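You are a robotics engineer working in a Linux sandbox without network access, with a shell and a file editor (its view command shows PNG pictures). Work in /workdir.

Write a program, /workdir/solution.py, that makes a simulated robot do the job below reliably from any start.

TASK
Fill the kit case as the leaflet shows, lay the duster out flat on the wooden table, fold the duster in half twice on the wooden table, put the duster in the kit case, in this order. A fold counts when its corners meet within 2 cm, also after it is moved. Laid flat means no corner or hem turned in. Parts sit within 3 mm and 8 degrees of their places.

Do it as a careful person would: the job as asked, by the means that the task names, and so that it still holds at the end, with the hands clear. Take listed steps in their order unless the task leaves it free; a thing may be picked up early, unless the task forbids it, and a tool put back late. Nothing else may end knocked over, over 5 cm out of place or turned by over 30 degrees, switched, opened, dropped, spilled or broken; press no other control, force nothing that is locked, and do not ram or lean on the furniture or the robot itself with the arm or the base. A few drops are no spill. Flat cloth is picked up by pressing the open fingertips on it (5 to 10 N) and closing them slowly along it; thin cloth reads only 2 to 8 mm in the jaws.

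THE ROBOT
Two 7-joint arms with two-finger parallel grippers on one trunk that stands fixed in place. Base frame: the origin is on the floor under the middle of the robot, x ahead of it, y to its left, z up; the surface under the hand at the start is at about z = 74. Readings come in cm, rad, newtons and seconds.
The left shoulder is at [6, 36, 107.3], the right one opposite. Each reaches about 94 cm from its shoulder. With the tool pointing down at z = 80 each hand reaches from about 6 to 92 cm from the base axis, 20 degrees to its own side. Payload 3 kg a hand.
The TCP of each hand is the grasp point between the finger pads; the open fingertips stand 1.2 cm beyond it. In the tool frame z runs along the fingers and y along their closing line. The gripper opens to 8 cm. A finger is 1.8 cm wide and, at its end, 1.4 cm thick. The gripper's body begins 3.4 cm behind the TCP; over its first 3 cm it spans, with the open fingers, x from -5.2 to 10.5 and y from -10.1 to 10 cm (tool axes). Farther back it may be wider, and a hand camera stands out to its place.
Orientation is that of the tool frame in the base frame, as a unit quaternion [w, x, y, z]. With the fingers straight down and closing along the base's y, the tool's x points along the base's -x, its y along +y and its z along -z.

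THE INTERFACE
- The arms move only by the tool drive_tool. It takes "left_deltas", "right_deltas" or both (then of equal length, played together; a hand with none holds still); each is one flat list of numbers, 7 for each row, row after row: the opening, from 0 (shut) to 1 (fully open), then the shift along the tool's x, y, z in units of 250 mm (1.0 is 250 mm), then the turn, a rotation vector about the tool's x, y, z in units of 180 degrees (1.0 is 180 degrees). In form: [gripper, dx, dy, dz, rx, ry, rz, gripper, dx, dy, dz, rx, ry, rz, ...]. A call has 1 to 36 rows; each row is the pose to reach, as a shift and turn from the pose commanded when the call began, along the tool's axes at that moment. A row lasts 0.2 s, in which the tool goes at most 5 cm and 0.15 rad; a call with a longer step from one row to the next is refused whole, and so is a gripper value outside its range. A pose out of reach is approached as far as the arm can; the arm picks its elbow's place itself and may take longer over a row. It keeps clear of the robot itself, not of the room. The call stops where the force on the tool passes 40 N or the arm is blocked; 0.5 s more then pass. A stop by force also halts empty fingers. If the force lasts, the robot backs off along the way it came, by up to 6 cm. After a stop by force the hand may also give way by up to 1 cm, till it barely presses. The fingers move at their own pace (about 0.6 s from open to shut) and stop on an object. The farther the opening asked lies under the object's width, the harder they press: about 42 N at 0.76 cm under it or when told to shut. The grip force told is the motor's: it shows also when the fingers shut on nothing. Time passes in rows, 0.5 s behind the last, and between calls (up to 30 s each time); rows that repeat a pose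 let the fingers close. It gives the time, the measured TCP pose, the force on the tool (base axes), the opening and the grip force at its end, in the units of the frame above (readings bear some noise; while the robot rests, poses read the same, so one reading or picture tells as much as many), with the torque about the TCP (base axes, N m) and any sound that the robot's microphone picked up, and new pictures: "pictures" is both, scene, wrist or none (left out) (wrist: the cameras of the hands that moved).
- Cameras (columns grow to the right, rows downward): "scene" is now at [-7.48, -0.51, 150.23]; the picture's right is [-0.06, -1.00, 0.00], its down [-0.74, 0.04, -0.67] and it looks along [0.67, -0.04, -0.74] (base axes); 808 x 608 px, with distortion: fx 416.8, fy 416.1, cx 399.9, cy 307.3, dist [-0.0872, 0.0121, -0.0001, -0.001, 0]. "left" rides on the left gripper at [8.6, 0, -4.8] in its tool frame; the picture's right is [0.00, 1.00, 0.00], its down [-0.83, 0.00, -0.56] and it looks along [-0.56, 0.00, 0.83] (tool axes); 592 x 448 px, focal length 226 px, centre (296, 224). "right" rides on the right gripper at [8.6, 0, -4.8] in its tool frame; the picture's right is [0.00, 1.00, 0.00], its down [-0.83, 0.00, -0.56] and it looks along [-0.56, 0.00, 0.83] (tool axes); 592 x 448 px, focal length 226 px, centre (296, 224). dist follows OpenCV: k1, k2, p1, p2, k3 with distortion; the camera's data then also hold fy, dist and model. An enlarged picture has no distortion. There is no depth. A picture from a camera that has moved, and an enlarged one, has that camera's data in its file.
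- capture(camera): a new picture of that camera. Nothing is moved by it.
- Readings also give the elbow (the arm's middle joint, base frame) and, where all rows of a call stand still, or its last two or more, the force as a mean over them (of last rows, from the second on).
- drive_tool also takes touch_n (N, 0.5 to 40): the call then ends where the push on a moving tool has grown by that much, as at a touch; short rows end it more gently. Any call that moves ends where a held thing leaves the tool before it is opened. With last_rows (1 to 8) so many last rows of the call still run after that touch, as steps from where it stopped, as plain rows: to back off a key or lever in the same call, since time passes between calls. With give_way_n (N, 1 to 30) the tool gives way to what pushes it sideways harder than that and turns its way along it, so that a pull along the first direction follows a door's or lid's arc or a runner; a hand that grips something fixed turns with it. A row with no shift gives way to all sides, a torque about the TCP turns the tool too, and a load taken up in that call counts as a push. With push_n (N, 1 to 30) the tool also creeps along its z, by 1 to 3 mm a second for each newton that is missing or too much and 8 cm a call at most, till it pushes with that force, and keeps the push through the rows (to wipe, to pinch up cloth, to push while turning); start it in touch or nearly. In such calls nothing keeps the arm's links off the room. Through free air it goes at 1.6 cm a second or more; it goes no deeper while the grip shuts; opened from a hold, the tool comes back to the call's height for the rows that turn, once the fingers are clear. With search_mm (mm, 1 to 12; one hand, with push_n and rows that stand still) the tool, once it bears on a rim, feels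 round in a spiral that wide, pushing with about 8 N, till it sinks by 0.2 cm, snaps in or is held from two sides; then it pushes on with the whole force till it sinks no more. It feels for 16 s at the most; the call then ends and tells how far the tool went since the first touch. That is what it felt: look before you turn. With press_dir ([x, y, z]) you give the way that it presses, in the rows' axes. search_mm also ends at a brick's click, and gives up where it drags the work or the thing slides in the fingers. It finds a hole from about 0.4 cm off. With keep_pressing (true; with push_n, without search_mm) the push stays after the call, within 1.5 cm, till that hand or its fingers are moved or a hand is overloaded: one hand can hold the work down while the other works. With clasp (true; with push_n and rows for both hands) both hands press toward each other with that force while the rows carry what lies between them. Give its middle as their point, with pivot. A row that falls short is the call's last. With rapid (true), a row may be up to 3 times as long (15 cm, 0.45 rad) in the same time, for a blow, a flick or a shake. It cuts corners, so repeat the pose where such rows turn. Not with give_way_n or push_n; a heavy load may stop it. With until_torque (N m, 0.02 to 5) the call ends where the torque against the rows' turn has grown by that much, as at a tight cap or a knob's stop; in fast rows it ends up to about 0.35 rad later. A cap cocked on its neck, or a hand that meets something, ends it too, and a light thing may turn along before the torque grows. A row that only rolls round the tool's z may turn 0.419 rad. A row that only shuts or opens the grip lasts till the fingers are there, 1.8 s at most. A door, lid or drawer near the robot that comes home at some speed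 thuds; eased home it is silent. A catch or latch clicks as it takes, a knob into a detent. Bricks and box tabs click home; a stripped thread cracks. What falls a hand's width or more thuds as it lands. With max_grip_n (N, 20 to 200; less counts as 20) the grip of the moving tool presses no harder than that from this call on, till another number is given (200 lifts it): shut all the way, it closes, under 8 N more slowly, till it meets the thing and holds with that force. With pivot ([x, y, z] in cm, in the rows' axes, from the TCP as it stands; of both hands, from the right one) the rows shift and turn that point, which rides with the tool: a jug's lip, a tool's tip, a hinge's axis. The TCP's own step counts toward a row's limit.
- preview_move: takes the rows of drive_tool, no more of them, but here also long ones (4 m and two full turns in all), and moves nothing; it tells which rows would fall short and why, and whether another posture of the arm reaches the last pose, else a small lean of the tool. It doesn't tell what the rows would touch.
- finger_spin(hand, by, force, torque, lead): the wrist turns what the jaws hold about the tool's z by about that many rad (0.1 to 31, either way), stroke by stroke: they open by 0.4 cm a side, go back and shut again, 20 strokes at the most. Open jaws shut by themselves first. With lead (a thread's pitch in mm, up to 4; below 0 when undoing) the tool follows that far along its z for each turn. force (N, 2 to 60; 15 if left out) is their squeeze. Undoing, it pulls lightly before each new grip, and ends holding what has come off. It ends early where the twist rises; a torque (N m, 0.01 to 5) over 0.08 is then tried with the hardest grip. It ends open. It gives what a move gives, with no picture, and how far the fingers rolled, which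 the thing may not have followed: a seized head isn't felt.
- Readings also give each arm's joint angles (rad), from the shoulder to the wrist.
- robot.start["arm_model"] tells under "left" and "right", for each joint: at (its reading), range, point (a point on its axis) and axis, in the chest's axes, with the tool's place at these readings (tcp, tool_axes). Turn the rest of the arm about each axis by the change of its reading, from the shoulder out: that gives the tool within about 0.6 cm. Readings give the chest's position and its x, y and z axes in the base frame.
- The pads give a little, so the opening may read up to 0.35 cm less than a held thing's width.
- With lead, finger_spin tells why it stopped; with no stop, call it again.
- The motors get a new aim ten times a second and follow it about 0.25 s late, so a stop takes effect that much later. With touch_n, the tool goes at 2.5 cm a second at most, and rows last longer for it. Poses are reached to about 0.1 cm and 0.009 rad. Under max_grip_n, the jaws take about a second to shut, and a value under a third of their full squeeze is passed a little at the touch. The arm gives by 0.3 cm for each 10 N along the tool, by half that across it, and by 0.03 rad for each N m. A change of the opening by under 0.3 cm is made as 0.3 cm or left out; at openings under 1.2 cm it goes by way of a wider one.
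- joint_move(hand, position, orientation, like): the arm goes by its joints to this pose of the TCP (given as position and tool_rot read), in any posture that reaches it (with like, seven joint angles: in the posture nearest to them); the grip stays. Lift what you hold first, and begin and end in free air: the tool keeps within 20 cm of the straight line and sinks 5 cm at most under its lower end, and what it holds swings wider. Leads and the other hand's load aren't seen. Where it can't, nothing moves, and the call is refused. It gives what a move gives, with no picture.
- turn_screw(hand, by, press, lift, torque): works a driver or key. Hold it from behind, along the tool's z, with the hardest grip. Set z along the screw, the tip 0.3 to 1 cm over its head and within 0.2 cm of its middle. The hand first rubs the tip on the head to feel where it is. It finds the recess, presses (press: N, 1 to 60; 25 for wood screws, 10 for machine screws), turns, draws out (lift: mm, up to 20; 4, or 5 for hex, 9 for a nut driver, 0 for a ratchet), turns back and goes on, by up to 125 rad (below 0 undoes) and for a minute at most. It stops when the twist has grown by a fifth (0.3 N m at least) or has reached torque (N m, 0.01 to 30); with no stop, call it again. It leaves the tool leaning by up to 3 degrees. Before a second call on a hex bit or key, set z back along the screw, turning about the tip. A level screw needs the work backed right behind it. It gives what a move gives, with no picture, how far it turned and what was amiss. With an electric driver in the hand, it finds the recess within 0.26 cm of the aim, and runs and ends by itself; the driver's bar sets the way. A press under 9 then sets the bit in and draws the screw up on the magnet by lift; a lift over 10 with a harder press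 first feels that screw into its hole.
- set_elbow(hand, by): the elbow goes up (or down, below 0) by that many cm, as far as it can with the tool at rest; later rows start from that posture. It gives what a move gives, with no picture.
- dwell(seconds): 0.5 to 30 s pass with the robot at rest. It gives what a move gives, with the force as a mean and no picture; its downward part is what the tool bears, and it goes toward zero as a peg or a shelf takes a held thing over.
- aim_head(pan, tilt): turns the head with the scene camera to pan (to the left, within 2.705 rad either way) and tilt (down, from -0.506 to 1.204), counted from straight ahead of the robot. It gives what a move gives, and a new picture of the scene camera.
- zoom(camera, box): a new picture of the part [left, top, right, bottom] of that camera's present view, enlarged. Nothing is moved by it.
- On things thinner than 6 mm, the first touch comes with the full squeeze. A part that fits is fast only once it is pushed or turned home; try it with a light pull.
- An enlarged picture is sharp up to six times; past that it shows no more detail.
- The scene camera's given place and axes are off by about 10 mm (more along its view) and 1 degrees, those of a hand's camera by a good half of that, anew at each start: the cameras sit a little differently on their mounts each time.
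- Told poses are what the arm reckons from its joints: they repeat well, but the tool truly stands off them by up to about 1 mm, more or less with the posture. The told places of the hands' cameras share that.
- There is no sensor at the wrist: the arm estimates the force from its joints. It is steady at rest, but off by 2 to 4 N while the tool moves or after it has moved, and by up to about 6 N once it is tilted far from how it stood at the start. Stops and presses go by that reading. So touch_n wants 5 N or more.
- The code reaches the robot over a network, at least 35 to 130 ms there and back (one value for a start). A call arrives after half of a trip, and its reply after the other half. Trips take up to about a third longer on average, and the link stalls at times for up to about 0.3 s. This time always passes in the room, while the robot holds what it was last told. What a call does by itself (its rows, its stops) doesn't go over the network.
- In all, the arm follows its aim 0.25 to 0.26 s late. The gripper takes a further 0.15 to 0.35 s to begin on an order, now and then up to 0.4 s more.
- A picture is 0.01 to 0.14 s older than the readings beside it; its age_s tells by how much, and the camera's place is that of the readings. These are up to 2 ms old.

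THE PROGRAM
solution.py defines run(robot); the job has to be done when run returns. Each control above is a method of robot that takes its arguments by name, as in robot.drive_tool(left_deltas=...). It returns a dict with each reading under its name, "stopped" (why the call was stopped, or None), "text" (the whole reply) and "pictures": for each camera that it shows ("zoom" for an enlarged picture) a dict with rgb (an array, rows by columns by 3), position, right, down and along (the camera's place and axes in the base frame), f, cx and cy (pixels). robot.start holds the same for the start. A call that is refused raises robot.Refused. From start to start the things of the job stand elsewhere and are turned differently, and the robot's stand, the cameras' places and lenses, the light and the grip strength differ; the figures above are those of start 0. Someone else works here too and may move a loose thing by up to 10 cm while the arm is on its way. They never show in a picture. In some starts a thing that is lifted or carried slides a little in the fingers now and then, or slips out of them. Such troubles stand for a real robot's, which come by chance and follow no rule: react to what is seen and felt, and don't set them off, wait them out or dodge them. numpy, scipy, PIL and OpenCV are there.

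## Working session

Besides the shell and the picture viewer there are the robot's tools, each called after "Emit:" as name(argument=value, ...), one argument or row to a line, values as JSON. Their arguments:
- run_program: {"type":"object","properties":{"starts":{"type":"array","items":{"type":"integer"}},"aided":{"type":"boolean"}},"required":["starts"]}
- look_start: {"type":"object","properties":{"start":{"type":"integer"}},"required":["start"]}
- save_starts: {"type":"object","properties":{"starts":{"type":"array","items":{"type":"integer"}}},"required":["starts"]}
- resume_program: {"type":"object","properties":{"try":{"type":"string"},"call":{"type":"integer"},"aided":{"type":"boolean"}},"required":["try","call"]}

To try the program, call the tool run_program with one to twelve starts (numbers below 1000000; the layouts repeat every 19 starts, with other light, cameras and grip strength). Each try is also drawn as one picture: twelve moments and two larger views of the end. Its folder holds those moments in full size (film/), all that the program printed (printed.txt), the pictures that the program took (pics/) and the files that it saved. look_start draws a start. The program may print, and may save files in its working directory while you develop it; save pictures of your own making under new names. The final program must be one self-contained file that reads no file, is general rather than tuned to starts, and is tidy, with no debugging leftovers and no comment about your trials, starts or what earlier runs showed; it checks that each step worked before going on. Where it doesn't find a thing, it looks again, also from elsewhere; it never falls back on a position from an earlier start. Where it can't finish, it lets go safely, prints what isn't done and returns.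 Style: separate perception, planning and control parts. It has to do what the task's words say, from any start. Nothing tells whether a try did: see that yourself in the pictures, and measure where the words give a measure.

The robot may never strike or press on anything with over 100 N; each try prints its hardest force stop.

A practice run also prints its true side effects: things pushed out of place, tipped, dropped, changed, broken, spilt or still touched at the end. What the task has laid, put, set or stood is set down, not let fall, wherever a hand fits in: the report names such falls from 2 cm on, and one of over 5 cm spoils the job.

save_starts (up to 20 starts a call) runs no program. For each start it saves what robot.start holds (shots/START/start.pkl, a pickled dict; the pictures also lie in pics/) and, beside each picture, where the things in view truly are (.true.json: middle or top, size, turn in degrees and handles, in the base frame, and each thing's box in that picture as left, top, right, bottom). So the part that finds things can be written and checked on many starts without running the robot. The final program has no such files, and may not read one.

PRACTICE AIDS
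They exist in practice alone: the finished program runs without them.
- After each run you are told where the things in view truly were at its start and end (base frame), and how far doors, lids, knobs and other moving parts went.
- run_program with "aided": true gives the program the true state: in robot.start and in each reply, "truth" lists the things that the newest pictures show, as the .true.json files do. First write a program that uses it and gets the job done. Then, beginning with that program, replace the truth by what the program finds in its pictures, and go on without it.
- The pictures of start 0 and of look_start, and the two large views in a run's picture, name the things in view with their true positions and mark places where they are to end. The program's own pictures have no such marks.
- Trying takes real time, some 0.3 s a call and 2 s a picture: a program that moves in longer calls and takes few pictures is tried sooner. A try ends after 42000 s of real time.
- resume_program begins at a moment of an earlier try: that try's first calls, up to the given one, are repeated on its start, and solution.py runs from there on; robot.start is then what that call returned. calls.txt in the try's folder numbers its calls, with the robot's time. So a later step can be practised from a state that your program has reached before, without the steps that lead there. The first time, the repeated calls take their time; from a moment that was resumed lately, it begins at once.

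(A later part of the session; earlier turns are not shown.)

```bash
cd /workdir && cat src/a_geometry.py src/b_pictures.py src/k_arms.py
```

```text
"""Fill the cleaning kit, lay the duster flat, fold it twice and put it in the case.

Lengths are in cm, angles in degrees, and places in the robot's base frame.
The file has four parts: geometry, perception, planning and control.
"""
import contextlib
import copy
import itertools

import cv2
import numpy as np
from scipy import ndimage, optimize, spatial
from scipy.spatial.transform import Rotation

# =====================================================================================
# Geometry
# =====================================================================================

TABLE_Z = 74.0
FINGERTIP = 1.2                      # the fingertips' reach beyond the TCP
HANDS = ("left", "right")
SIDE = {"left": 1.0, "right": -1.0}
UP = np.array([0.0, 0.0, 1.0])


def unit(v):
    v = np.asarray(v, float)
    return v / max(np.linalg.norm(v), 1e-9)


def dist(a, b):
    return float(np.linalg.norm(np.asarray(a, float) - np.asarray(b, float)))


def at(point, z):
    """The point with the same x and y at height z."""
    return np.array([point[0], point[1], z], float)


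def bearing(v):
    return float(np.degrees(np.arctan2(v[1], v[0])))


def heading(angle):
    return np.array([np.cos(np.radians(angle)), np.sin(np.radians(angle))])


def perp(v):
    return np.array([-v[1], v[0]], float)


def wrap(angle, period=360.0):
    return (angle + period / 2) % period - period / 2


def about(axis, angle):
    return Rotation.from_rotvec(unit(axis) * np.radians(angle)).as_matrix()


def turn_between(a, b):
    return Rotation.from_matrix(a.T @ b).as_rotvec()


class Pose:
    """The place and attitude of a tool.

    With no pitch and roll the fingers point down and the hand's camera looks toward the
    bearing `yaw`; the fingers close across that bearing. A positive pitch leans the hand
    away from its camera's side, and roll leans it along its closing line.
    """
    DOWN = np.diag([-1.0, 1.0, -1.0])

    def __init__(self, position, yaw=0.0, pitch=0.0, roll=0.0):
        self.position = np.array(position, float)
        self.angles = np.array([yaw, pitch, roll], float)
        self.yaw = float(yaw)
        self.axes = Rotation.from_euler("ZYX", self.angles, degrees=True).as_matrix() @ self.DOWN

    @staticmethod
    def from_axes(position, axes):
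        return Pose(position, *Rotation.from_matrix(axes @ Pose.DOWN).as_euler("ZYX", degrees=True))

    @staticmethod
    def read(reply, hand):
        w, x, y, z = reply[hand + "_tool_rot"]
        return Pose.from_axes(reply[hand + "_position"], Rotation.from_quat([x, y, z, w]).as_matrix())

    def moved_to(self, position):
        return Pose(position, *self.angles)

    def shifted(self, shift):
        return self.moved_to(self.position + shift)

    def raised_to(self, z):
        return self.moved_to(at(self.position, z))

    def turned(self, axis, angle):
        return Pose.from_axes(self.position, about(axis, angle) @ self.axes)

    def toward(self, other, share):
        return Pose(self.position + (other.position - self.position) * share,
                    *(self.angles + (other.angles - self.angles) * share))

    def place(self, local):
        return self.position + np.asarray(local, float) @ self.axes.T


# =====================================================================================
# Perception
# =====================================================================================

class Picture:
    """A picture free of distortion, with the place and axes of its camera."""

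    def __init__(self, rgb, position, axes, f, centre):
        self.rgb, self.position, self.axes, self.f, self.centre = rgb, position, axes, f, centre

    @staticmethod
    def read(data):
        axes = Rotation.from_matrix([data["right"], data["down"], data["along"]]).as_matrix()
        return Picture(np.ascontiguousarray(data["rgb"], np.float32),
                       np.array(data["position"], float), axes, data["f"],
                       np.array([data["cx"], data["cy"]]))

    def remounted(self, mount):
        """The same picture from a camera shifted (cm) and turned (rad) along its own axes."""
        return Picture(self.rgb, self.position + mount[:3] @ self.axes,
                       Rotation.from_rotvec(mount[3:6]).as_matrix() @ self.axes,
                       self.f, self.centre)

    def tinted(self, gains):
        return Picture(self.rgb * np.float32(gains), self.position, self.axes, self.f, self.centre)

    @property
    def size(self):
        return np.array(self.rgb.shape[1::-1])

    def project(self, points):
        seen = (np.asarray(points, float) - self.position) @ self.axes.T
        return self.f * seen[..., :2] / np.maximum(seen[..., 2:], 1e-2) + self.centre

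    def rays(self, pixels):
        flat = (np.asarray(pixels, float) - self.centre) / self.f
        return np.concatenate([flat, np.ones_like(flat[..., :1])], -1) @ self.axes

    def on_level(self, pixels, z):
        rays = self.rays(pixels)
        return self.position + rays * (z - self.position[2]) / np.minimum(rays[..., 2:], -1e-6)

    def shows(self, pixels, margin=1.0):
        return np.all((pixels > margin) & (pixels < self.size - margin), axis=-1)

    def sample(self, pixels, image=None):
        where = np.float32(pixels - 0.5)
        return cv2.remap(self.rgb if image is None else image, where[..., 0], where[..., 1],
                         cv2.INTER_LINEAR)

    def box_round(self, points, margin=6):
        pixels = self.project(points)
        low = np.clip(pixels.min(0) - margin, 0, self.size - 16)
        high = np.clip(pixels.max(0) + margin, low + 16, self.size)
        return [int(v) for v in (*low, *high)]


class Plan:
    """A level plane as seen from straight above: rows run along x, columns along y."""

    def __init__(self, picture, low, high, z, cell):
        self.low, self.cell = np.array(low, float), cell
        x, y = np.meshgrid(np.arange(low[0], high[0], cell), np.arange(low[1], high[1], cell),
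                           indexing="ij")
        self.places = np.stack([x, y], -1)
        pixels = picture.project(np.stack([x, y, np.full_like(x, z)], -1))
        self.seen = picture.shows(pixels)
        self.rgb = picture.sample(pixels)


def trace_edges(picture, image, points, normals, reach, signed=True):
    """Finds a model's edges in `image`, within `reach` cm along their normals.

    With `signed`, only steps that rise along the normal count. Returns for each point the
    pixel of the edge, the direction across it, the pixels per cm and the step's strength.
    """
    start = picture.project(points)
    along = (picture.project(points + normals * 0.01) - start) / 0.01
    scale = np.linalg.norm(along, axis=1)
    offsets = np.linspace(-reach, reach, 41)
    pixels = start[:, None] + along[:, None] * offsets[None, :, None]
    profile = picture.sample(pixels, image).reshape(len(points), len(offsets), -1)
    blur = np.clip(0.7 / (np.median(scale) * (offsets[1] - offsets[0])), 0.7, 6)
    slope = ndimage.gaussian_filter1d(profile, blur, axis=1, order=1, mode="nearest") * blur
    slope = np.maximum(slope[..., 0], 0) if signed else np.linalg.norm(slope, axis=2)
    best = np.argmax(slope * (1 - 0.4 * (offsets / reach) ** 2), axis=1).clip(1, len(offsets) - 2)
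    before, peak, after = (slope[np.arange(len(points)), best + k] for k in (-1, 0, 1))
    between = np.clip(0.5 * (after - before) / np.maximum(2 * peak - before - after, 1e-6), -1, 1)
    found = offsets[best] + between * (offsets[1] - offsets[0])
    strength = peak * picture.shows(pixels).all(1) * (np.abs(found) < 0.9 * reach)
    return start + along * found[:, None], along / scale[:, None], scale, strength


def brightness(rgb):
    return rgb.mean(-1)


def blueness(rgb):
    return (rgb[..., 2] - rgb[..., 0]) / (rgb[..., 2] + rgb[..., 0] + 20)


def largest_patch(mask, weight=None):
    labels, count = ndimage.label(mask)
    if count == 0:
        return mask
    sizes = ndimage.sum(mask if weight is None else weight, labels, np.arange(1, count + 1))
    return labels == 1 + np.argmax(sizes)


# =====================================================================================
# Control
# =====================================================================================

class Unfinished(Exception):
    """A part of the job can't be done."""


class Arms:
    """Moves the hands through steps in the base frame and keeps the latest readings."""
    ROWS, ROW_TURN = 36, 7.2

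    def __init__(self, robot):
        self.robot = robot
        self.readings = dict(robot.start)
        self.opening = {hand: self.width(hand) for hand in HANDS}
        self.obstacles = []
        self.stopped = None

    def pose(self, hand):
        return unwound(hand, Pose.read(self.readings, hand))

    def poses(self, hands=HANDS):
        return {hand: self.pose(hand) for hand in hands}

    def width(self, hand):
        return self.readings[hand + "_gripper_width"]

    def force(self, hand):
        return np.array(self.readings[hand + "_ft_force"])

    def is_at(self, step):
        return all(dist(self.pose(hand).position, pose.position) < 1.2
                   and np.linalg.norm(turn_between(self.pose(hand).axes, pose.axes)) < 0.06
                   for hand, pose in step.items())

    def deltas(self, rows, openings):
        """The robot's form of steps, each with an opening for every hand."""
        return {hand + "_deltas": [
            float(value) for row, opening in zip(rows, openings)
            for value in (np.clip(opening[hand] / FULL_OPENING, 0, 1),
                          *(row[hand].position - now.position) @ now.axes / 25,
                          *turn_between(now.axes, row[hand].axes) / np.pi)]
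            for hand, now in self.poses(rows[0]).items()}

    def send(self, rows, openings, **options):
        """Drives through short steps in one call; True unless it is stopped."""
        self.readings.update(self.robot.drive_tool(pictures="none", **self.deltas(rows, openings), **options))
        self.opening.update(openings[-1])
        self.stopped = self.readings["stopped"]
        return not self.stopped

    def move(self, *steps, pace=4.5, opening=None, **options):
        """Takes the hands through steps, `pace` cm a row; True if they arrive.

        The jaws go to `opening`, which may be a dict with a value for each hand.
        """
        hands = [hand for hand in HANDS if any(hand in step for step in steps)]
        for hand in hands:
            self.lift_elbow(hand)
        grip = {hand: self.opening[hand] if opening is None else opening for hand in hands}
        if isinstance(opening, dict):
            grip = {hand: opening[hand] for hand in hands}
        rows = interpolated(self.poses(hands), steps, pace, self.ROW_TURN)
        batches = (rows[first:first + self.ROWS] for first in range(0, len(rows), self.ROWS))
        return all(self.send(batch, [grip] * len(batch), **options) and self.is_at(batch[-1])
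                   for batch in batches)

    def can_follow(self, steps):
        """Whether the way through these steps is clear of the room, and the robot can take it."""
        samples = interpolated(self.poses(), steps, 6.0, 20.0)[1:]
        moving = {hand for step in steps for hand in step}
        if any(arms_gap(step) < 0.5 or min(clearance(self.obstacles, step[hand], 0.0) for hand in moving) < 0.3
               for step in samples):
            return False
        rows = interpolated(self.poses(), steps, 40.0, 70.0)[:self.ROWS]
        try:
            reply = self.robot.preview_move(**self.deltas(rows, [self.opening] * len(rows)))
        except self.robot.Refused:
            return False
        return "fall short" not in reply["text"]

    def travel(self, goal, onward=(), opening=None):
        """Takes hands through free air to a step, one first if need be, provided they can go onward."""
        routes = [[goal]] + [[{hand: goal[hand]}, goal] for hand in goal if len(goal) > 1]
        route = next((route for route in routes if self.can_follow([*route, *onward])), None)
        return route is not None and self.move(*route, opening=opening)

    def lift_elbow(self, hand):
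        """Brings an elbow back up that has wandered aside, so that it stays clear of the room."""
        pose = self.pose(hand)
        aside = perp(unit((pose.place([0, 0, -20.7]) - SHOULDER[hand])[:2]))
        if pose.position[2] > 81 and abs((self.readings[hand + "_elbow"] - SHOULDER[hand])[:2] @ aside) > 9:
            with contextlib.suppress(self.robot.Refused):
                self.readings.update(self.robot.set_elbow(hand=hand, by=20))

    def untangle(self, hand, pose):
        """Takes an arm by its joints to a pose, with the elbow up and the wrist unwound."""
        azimuth = np.radians(bearing(pose.position - SHOULDER[hand])) * -SIDE[hand]
        roll = azimuth + np.radians(unwound(hand, pose).yaw) * SIDE[hand]
        x, y, z, w = Rotation.from_matrix(pose.axes).as_quat()
        with contextlib.suppress(self.robot.Refused):
            self.readings.update(self.robot.joint_move(
                hand=hand, position=pose.position.tolist(), orientation=[w, x, y, z],
                like=[azimuth, -0.5, 0.0, 2.5, 0.0, 1.1, roll]))

    def jaws(self, hands, opening, rows=1, **options):
        """Opens or shuts the fingers, evenly over so many rows."""
        return self.send([self.poses(hands)] * rows,
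                         [{hand: self.opening[hand] + (opening - self.opening[hand]) * (k + 1) / rows
                           for hand in hands} for k in range(rows)], **options)

    def shift(self, hands, shift, **options):
        return self.move({hand: self.pose(hand).shifted(shift) for hand in hands}, **options)

    def rise(self, hands, z, **options):
        """Lifts those hands straight up that are lower than z."""
        low = {hand: leaned_into_reach(hand, pose.raised_to(z)) for hand, pose in self.poses(hands).items()
               if pose.position[2] < z - 0.5}
        return not low or self.move(low, **options)


class Eyes:
    """Takes pictures with the hands' cameras, corrected for their mounts and colour casts."""

    def __init__(self, robot):
        self.robot = robot
        self.mount = {hand: np.zeros(6) for hand in HANDS}
        self.gains = {}

    def corrected(self, hand, data):
        picture = Picture.read(data).remounted(self.mount[hand])
        return picture.tinted(self.gains.setdefault(hand, wood_gains(picture)))

    def look(self, hand):
        return self.corrected(hand, self.robot.capture(camera=hand)["pictures"][hand])

    def enlarge(self, hand, picture, points, margin):
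        """An enlarged picture of the points and their surroundings, which the present `picture` shows."""
        around = np.vstack([points + at(heading(angle) * margin * 1.4, 0) for angle in range(45, 360, 90)])
        return self.corrected(hand, self.robot.zoom(camera=hand, box=picture.box_round(around))["pictures"]["zoom"])
```

```bash
cd /workdir && cat src/e_sheet.py src/g_room.py src/m_place.py
```

```text
DUSTER_SIDE = 33.3
OUTLINE_STEP = 0.25


class Tip:
    """A convex corner of the duster's outline; `crisp` if two hems lie flat and meet in it."""

    def __init__(self, index, place, angle, inward, runs=(0.0, 0.0), crisp=False):
        self.index, self.place, self.angle, self.inward = index, place, angle, inward
        self.runs, self.crisp = runs, crisp


class Sheet:
    """The duster's outline as it is seen from above."""

    def __init__(self, plan, threshold=0.2):
        self.low, self.cell = plan.low, plan.cell
        blue = cv2.GaussianBlur(blueness(plan.rgb), (0, 0), 1) * plan.seen
        mask = ndimage.binary_opening(blue > threshold, iterations=2)
        mask = ndimage.binary_fill_holes(largest_patch(mask, blue > 0.33))
        self.area = mask.sum() * self.cell ** 2
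        self.found = self.area > 60
        if not self.found:
            return
        self.cut = not ndimage.binary_erosion(plan.seen, iterations=3)[mask].all()
        self.middle = plan.places[mask].mean(0)
        self.inside = self.cell * np.where(mask, ndimage.distance_transform_edt(mask) - 0.5,
                                           0.5 - ndimage.distance_transform_edt(~mask))
        self.outline = self.trace(mask)
        self.tips = self.find_tips()

    def trace(self, mask):
        """Evenly spaced points round the mask, counter-clockwise."""
        contours = cv2.findContours(np.uint8(mask), cv2.RETR_EXTERNAL, cv2.CHAIN_APPROX_NONE)[0]
        ring = self.low + self.cell * max(contours, key=len)[:, 0, ::-1]
        if cv2.contourArea(np.float32(ring), True) < 0:
            ring = ring[::-1]
        ring = ndimage.uniform_filter1d(ring, 3, axis=0, mode="wrap")
        way = np.r_[0, np.cumsum(np.linalg.norm(np.diff(ring, axis=0), axis=1))]
        steps = np.arange(0, way[-1], OUTLINE_STEP)
        return np.stack([np.interp(steps, way, ring[:, k]) for k in (0, 1)], 1)

    def depth(self, points):
        """How far points lie inside the outline."""
        cells = (np.asarray(points, float)[..., :2] - self.low) / self.cell
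        return ndimage.map_coordinates(self.inside, np.moveaxis(np.atleast_2d(cells), -1, 0),
                                       order=1, cval=-9.0)

    def stretch(self, first, count):
        return self.outline[(first + np.sign(count) * np.arange(abs(count) + 1)) % len(self.outline)]

    @staticmethod
    def bulge(line):
        """How far a stretch of the outline strays from its chord."""
        return float(np.abs((line - line[0]) @ perp(unit(line[-1] - line[0]))).max())

    def straight_run(self, index, way):
        count = 8
        while count < 150 and self.bulge(self.stretch(index, way * (count + 4))) < 0.8:
            count += 4
        return count * OUTLINE_STEP

    def find_tips(self, span=12):
        ahead, behind = (np.roll(self.outline, k, 0) - self.outline for k in (-span, span))
        angles = np.degrees(np.arctan2(behind[:, 1], behind[:, 0])
                            - np.arctan2(ahead[:, 1], ahead[:, 0])) % 360
        sharpest = ndimage.minimum_filter1d(angles, 2 * span + 1, mode="wrap")
        return [Tip(i, self.outline[i], angles[i], heading(bearing(ahead[i]) + angles[i] / 2),
                    (self.straight_run(i, -1), self.straight_run(i, 1)), self.is_crisp(i))
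                for i in np.flatnonzero((angles == sharpest) & (angles < 140))]

    def is_crisp(self, index):
        sides = [self.stretch(index + 4 * way, 28 * way) for way in (-1, 1)]
        ways = [unit(side[-6:].mean(0) - side[:6].mean(0)) for side in sides]
        across = [side @ perp(way) for side, way in zip(sides, ways)]
        if max(np.abs(values - values.mean()).max() for values in across) > 0.19 or abs(
                ways[0] @ ways[1]) > 0.3:
            return False
        apex = np.linalg.solve([perp(way) for way in ways], [values.mean() for values in across])
        return dist(apex, self.outline[index]) < 0.55

    def tip_near(self, point):
        return min(self.tips, key=lambda tip: dist(tip.place, point[:2]))

    def tip_at(self, index):
        """Any point of the outline, treated as a tip."""
        index %= len(self.outline)
        along = unit(self.stretch(index, 8)[-1] - self.stretch(index, -8)[-1])
        return Tip(index, self.outline[index], 180.0, perp(along))

    def quadrilateral(self):
        """The corners of the four straight lines that most of the outline follows.

        They run counter-clockwise from the far right one.
        """
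        box = cv2.boxPoints(cv2.minAreaRect(np.float32(self.outline)))
        angles = wrap(bearing(box[1] - box[0]), 90) + np.array([0.0, 90, 180, 270])
        offsets = (self.outline @ heading(angles)).max(0)
        for _ in range(3):
            side = (self.outline @ heading(angles) - offsets).argmax(1)
            fit = optimize.least_squares(
                lambda q: np.r_[(self.outline * heading(q[4:][side]).T).sum(1) - q[side],
                                (q[4:] - angles) / 20],
                [*offsets, *angles], loss="soft_l1", f_scale=0.2).x
            offsets, angles = fit[:4], fit[4:]
        return np.array([np.linalg.solve(heading(angles[[k - 1, k]]).T, offsets[[k - 1, k]])
                         for k in range(4)])

    def sides(self):
        corners = self.quadrilateral()
        return np.linalg.norm(corners - np.roll(corners, 1, 0), axis=1)

    def shortfall(self):
        """How far the outline falls short of the duster's full spread, at its worst."""
        corners = self.quadrilateral()
        rim = np.linspace(corners, np.roll(corners, 1, 0), 20).reshape(-1, 2)
        return float(max(-self.depth(rim).min(), (DUSTER_SIDE - self.sides().min()) * 0.6))

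    def reach(self, start, way):
        """How far the outline lies from a point inside it, in the direction `way`."""
        lengths = np.arange(0, 50, 0.05)
        return float(lengths[np.argmax(self.depth(start + np.outer(lengths, way)) < 0)])

    def is_folded(self):
        """Whether the duster lies in even layers: its outline is square-cut, but far too small."""
        return self.area < 750 and self.area > 0.9 * np.prod(cv2.minAreaRect(np.float32(self.outline))[1])

    def middle_line(self, way):
        """For the duster folded once, with its crease toward `way`: the middles of its crease and hem.

        Also gives the bearing between them; None if the outline isn't that of a half.
        """
        corners = self.quadrilateral()
        middles = (corners + np.roll(corners, 1, 0)) / 2
        first = int(np.argmax(middles @ way))
        crease, hem, sides = middles[first], middles[first - 2], np.roll(self.sides(), -first)
        if sides[::2].min() < DUSTER_SIDE - 3 or np.abs(sides[1::2] - DUSTER_SIDE / 2).max() > 2.5:
            return None
        out = unit(hem - crease)
        beyond = min(self.reach(hem - out * 4 + perp(out) * aside, out) for aside in (-4.2, 4.2)) - 4
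        return crease, hem + out * beyond, bearing(out)


# =====================================================================================
# Planning
# =====================================================================================
# A step is a dict that gives a pose for one hand or for both.

SHOULDER = {hand: np.array([6.0, 36.0 * SIDE[hand], 107.3]) for hand in HANDS}
WRIST_MIDDLE = {"left": -50.0, "right": 45.0}    # the middle of each wrist's range of yaw
FULL_OPENING = 8.0


def box_points(low, high, spacing=1.2):
    """Points all over the faces of a box."""
    ticks = [np.linspace(a, b, int(np.ceil((b - a) / spacing)) + 1) for a, b in zip(low, high)]
    points = np.stack(np.meshgrid(*ticks), -1).reshape(-1, 3)
    return points[np.any((points == low) | (points == high), axis=1)]


HAND_BODY = np.vstack([
    box_points((-2.3, -10.2, -5.0), (2.3, 10.2, -3.4)),
    box_points((-3.2, -10.2, -10.2), (3.2, 10.2, -5.0)),
    box_points((-5.2, -2.0, -8.6), (-2.0, 2.0, -4.4)),
    box_points((3.0, -1.7, -7.6), (11.0, 1.7, -3.4)),
    [[5 * np.cos(a), 5 * np.sin(a), z] for a in np.arange(0, 6.2, 0.4) for z in range(-26, -10, 3)]])
FINGER = np.vstack([box_points((-0.9, 0.0, -1.0), (0.9, 1.4, FINGERTIP), 0.5),
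                    box_points((-1.05, 0.6, -3.4), (1.05, 2.5, -1.0), 0.6)])


def finger_points(opening):
    finger = FINGER + [0, opening / 2, 0]
    return np.vstack([finger, finger * [1, -1, 1]])


def resting(pose, opening, z):
    """The pose, raised or lowered so that the fingers reach down to z."""
    return pose.shifted(UP * (z - pose.place(finger_points(opening))[:, 2].min()))


def wrist_turn(hand, pose):
    """The pose's yaw, counted from the middle of the wrist's range."""
    return wrap(pose.yaw - bearing(pose.position - SHOULDER[hand]) - WRIST_MIDDLE[hand])


def unwound(hand, pose):
    """The same pose, its yaw told as the wrist reaches it."""
    middle = bearing(pose.position - SHOULDER[hand]) + WRIST_MIDDLE[hand]
    return Pose(pose.position, middle + wrist_turn(hand, pose), *pose.angles[1:])


def arm_stretch(hand, pose):
    """The distance from the shoulder to the wrist: 20 with the arm folded, 72 with it straight."""
    x, y, z = (pose.place([0, 0, -20.7]) - SHOULDER[hand]) @ pose.axes
    return float(np.hypot(np.hypot(x, y) - 8.8, z))


def reaches(hand, pose):
    return 23 < arm_stretch(hand, pose) < 70.5 and abs(wrist_turn(hand, pose)) < 152


def pulled_into_reach(hand, pose):
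    """The pose, shifted toward the shoulder as far as the arm needs."""
    back = at(unit((SHOULDER[hand] - pose.position)[:2]), 0)
    while arm_stretch(hand, pose) > 69 and dist(pose.position[:2], SHOULDER[hand][:2]) > 40:
        pose = pose.shifted(back)
    return pose


def leaned_into_reach(hand, pose):
    """The pose, leaning toward the shoulder or away from it as far as the arm needs."""
    axis = np.cross(UP, SHOULDER[hand] - pose.position) * np.sign(arm_stretch(hand, pose) - 45)
    for lean in range(0, 37, 2):
        leaned = pose.turned(axis, lean)
        if 24.5 < arm_stretch(hand, leaned) < 69:
            break
    return leaned


def interpolated(start, steps, length, turn):
    """Steps from `start` on that are at most `length` cm and `turn` degrees apart."""
    fine = []
    for step in steps:
        legs = {hand: (unwound(hand, start[hand]), unwound(hand, step.get(hand, start[hand])))
                for hand in start}
        count = 1 + int(max(max(dist(a.position, b.position) / length,
                                (0.3 * np.abs(a.angles - b.angles).sum()
                                 + 0.7 * dist(a.angles, b.angles)) / turn) for a, b in legs.values()))
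        fine += [{hand: a.toward(b, (k + 1) / count) for hand, (a, b) in legs.items()}
                 for k in range(count)]
        start = fine[-1]
    return fine


class Solid:
    """A convex obstacle, given by points on its faces and their outward normals."""

    def __init__(self, faces):
        self.normals = np.array([unit(normal) for _, normal in faces])
        self.offsets = np.array([point @ unit(normal) for point, normal in faces])

    @staticmethod
    def box(middle, half, yaw=0.0):
        axes = about(UP, yaw).T
        return Solid([(middle + sign * axes[k] * half[k], sign * axes[k])
                      for k in range(3) for sign in (-1, 1)])

    def distance(self, points):
        return float((points @ self.normals.T - self.offsets).max(1).min())


class Post:
    """An upright cylinder as an obstacle."""

    def __init__(self, place, radius, top):
        self.place, self.radius, self.top = np.array(place[:2], float), radius, top

    def distance(self, points):
        out = np.linalg.norm(points[:, :2] - self.place, axis=1) - self.radius
        return float(np.maximum(out, points[:, 2] - self.top).min())


def fixtures(table):
    """The leaflet, and the wall that runs along the table's right edge."""
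    right, left = (at(end, TABLE_Z) for end in table.leaflet)
    along = unit(left - right)
    back = np.cross(along, UP)
    face = -back * np.cos(np.radians(LEAFLET_LEAN)) + UP * np.sin(np.radians(LEAFLET_LEAN))
    leaflet = Solid([(right, face), (right, -along), (left, along),
                     (right + back * LEAFLET_DEPTH, back), (right + UP * LEAFLET_HEIGHT, UP)])
    return [leaflet, Solid([(np.array([0, table.right, 0]), [0, 1, 0])])]


def case_solids(case):
    """The case's three free walls and its rack."""
    (x, y), rim = CASE_HALF - 0.2, RIM_Z - TABLE_Z
    boxes = [((-x, 0), (0.3, y, rim)), ((0, y), (x, 0.3, rim)), ((0, -y), (x, 0.3, rim)),
             ((RACK_LOW + RACK_HIGH) / 2, (*(RACK_HIGH - RACK_LOW) / 2 + 0.4, RACK_Z - TABLE_Z))]
    return [Solid.box(case.place(middle, TABLE_Z), half, case.yaw) for middle, half in boxes]


def clearance(obstacles, pose, opening):
    """How near a hand comes to the obstacles, or its body to the table."""
    body = pose.place(HAND_BODY)
    points = np.vstack([body, pose.place(finger_points(opening))])
    return min([body[:, 2].min() - TABLE_Z] + [obstacle.distance(points) for obstacle in obstacles])


def arm_line(hand, pose):
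    """Points along the forearm and the wrist, with the elbow up."""
    shoulder, top = SHOULDER[hand], pose.place([0, 0, -20.7])
    inward = (shoulder - top) @ pose.axes
    wrist = top + pose.axes[:, :2] @ unit(inward[:2]) * 8.8
    way, length = unit(wrist - shoulder), min(dist(wrist, shoulder), 71.9)
    along = (32.7 ** 2 - 39.3 ** 2 + length ** 2) / (2 * length)
    elbow = shoulder + way * along + unit(UP - way * way[2]) * np.sqrt(max(32.7 ** 2 - along ** 2, 0))
    return np.vstack([np.linspace(elbow, wrist, 12), np.linspace(wrist, top, 3),
                      pose.place([[0, 0, z] for z in (-25, -15)])])


def arms_gap(step):
    """The room left between the two arms."""
    lines = [arm_line(hand, step[hand]) for hand in HANDS]
    left, right = (step[hand].place(HAND_BODY[::3]) for hand in HANDS)
    return float(min(spatial.distance.cdist(*lines).min() - 14,
                     spatial.distance.cdist(left, right).min() - 0.5,
                     spatial.distance.cdist(left, lines[1]).min() - 7,
                     spatial.distance.cdist(right, lines[0]).min() - 7))


def is_free(obstacles, step, opening=0.0):
    """Whether the hands reach a step, clear of the room and of each other."""
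    return (all(reaches(hand, pose) and clearance(obstacles, pose, opening) > 0.5
                for hand, pose in step.items()) and (len(step) < 2 or arms_gap(step) > 1.0))


class Workplace:
    """The robot at its table: surveys it, and takes the hands about it."""
    LOOKOUTS = ((40, -34), (52, -18), (50, -48))
    RACK_VIEWS = {"right": ((-4, 2, 94, 0, 10), (-6, -2, 100, 70, 10), (-6, 3, 100, -80, 10)),
                  "left": ((-12, 20, 104, -30, 0), (-8, 24, 108, -90, 0), (-6, 24, 104, -140, 0))}

    def __init__(self, robot):
        self.arms, self.eyes = Arms(robot), Eyes(robot)
        self.case = self.table = None

    # ---- getting about

    def park(self, hand):
        """A pose in which a hand is out of the other's way and view."""
        if hand == "left":
            return Pose((34, 42, 112))
        return Pose((28, -42 if self.case is None else self.case.middle[1] - 13, 114))

    def make_room_for(self, hand):
        other = HANDS[1 - HANDS.index(hand)]
        if not self.arms.is_at({other: self.park(other)}):
            self.go({other: self.park(other)})

    def go(self, goal, onward=(), opening=None):
        """Takes hands to a step by a free way: directly, from above, or from their parking places."""
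        arms = self.arms
        over = {hand: leaned_into_reach(hand, pose.raised_to(max(pose.position[2], 104)))
                for hand, pose in goal.items()}
        arms.rise(goal, min(88, *(pose.position[2] for pose in goal.values())))
        if arms.travel(goal, onward, opening):
            return True
        for retreat in (False, True):
            arms.rise(goal, 104)
            for hand in goal if retreat else ():
                arms.travel({hand: self.park(hand)})
                arms.untangle(hand, self.park(hand))
            if arms.travel(over, [goal, *onward], opening) and arms.move(goal):
                return True
        return False

    def approach(self, step, opening, height=84):
        """Takes open hands down on a step from above."""
        above, near = ({hand: pose.raised_to(z(pose)) for hand, pose in step.items()}
                       for z in (lambda pose: height, lambda pose: pose.position[2] + 2.5))
        return (self.go(above, [step], opening) and self.arms.move(near, pace=3.0)
                and self.arms.move(step, pace=1.3))

    # ---- surveying

    def find_case(self):
        for x, y in self.LOOKOUTS:
            self.go({"left": self.park("left"), "right": Pose((x, y, 114))})
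            case, match = match_rack(self.eyes.look("right"), (x - 5, y - 41), (x + 60, y + 34),
                                     0.25, range(-30, 31, 5))
            if match > 0.7:
                return case
        raise Unfinished("the kit case can't be found")

    def overview(self):
        """Pictures of the whole table from both hands."""
        x, y = self.case.middle
        self.go({"left": Pose((x - 3, y + 45, 116), 0, 5),
                 "right": pulled_into_reach("right", Pose((x, y + 3, 112), 0, 10))})
        return {hand: self.eyes.look(hand) for hand in HANDS}

    def rack_views(self, hand):
        """Traced pictures of the empty rack from several sides."""
        views = []
        self.make_room_for(hand)
        for x, y, z, yaw, pitch in self.RACK_VIEWS[hand]:
            pose = Pose(self.case.place([ROW_X + x, y], z), yaw, pitch)
            self.arms.move({hand: pulled_into_reach(hand, pose)})
            views.append(self.rack_view(hand, self.eyes.look(hand)))
        return views

    def rack_view(self, hand, picture):
        picture = self.eyes.enlarge(hand, picture, self.case.rack_corners(), 2.0)
        return picture, trace_rack(picture, self.case)

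    def survey(self):
        """Finds the case and the table, and how the cameras sit on the hands."""
        for _ in range(3):
            self.eyes.mount = {hand: np.zeros(6) for hand in HANDS}
            self.case = self.find_case()
            overview = self.overview()
            views = {"right": [self.rack_view("right", overview["right"])] + self.rack_views("right"),
                     "left": self.rack_views("left")}
            views = {hand: [view for view in views[hand] if view[1]] for hand in HANDS}
            if len(views["right"]) < 3 or len(views["left"]) < 2:
                continue
            right, self.case, misfit = calibrate(views["right"], self.case)
            left, _, other_misfit = calibrate(views["left"], self.case, fixed=True)
            self.eyes.mount = {"left": left, "right": right}
            self.table = Table([overview[hand].remounted(self.eyes.mount[hand]) for hand in HANDS])
            if self.table.found and max(misfit, other_misfit) < 0.04:
                self.arms.obstacles = fixtures(self.table) + case_solids(self.case)
                return
        raise Unfinished("the table and the case can't be measured")
```

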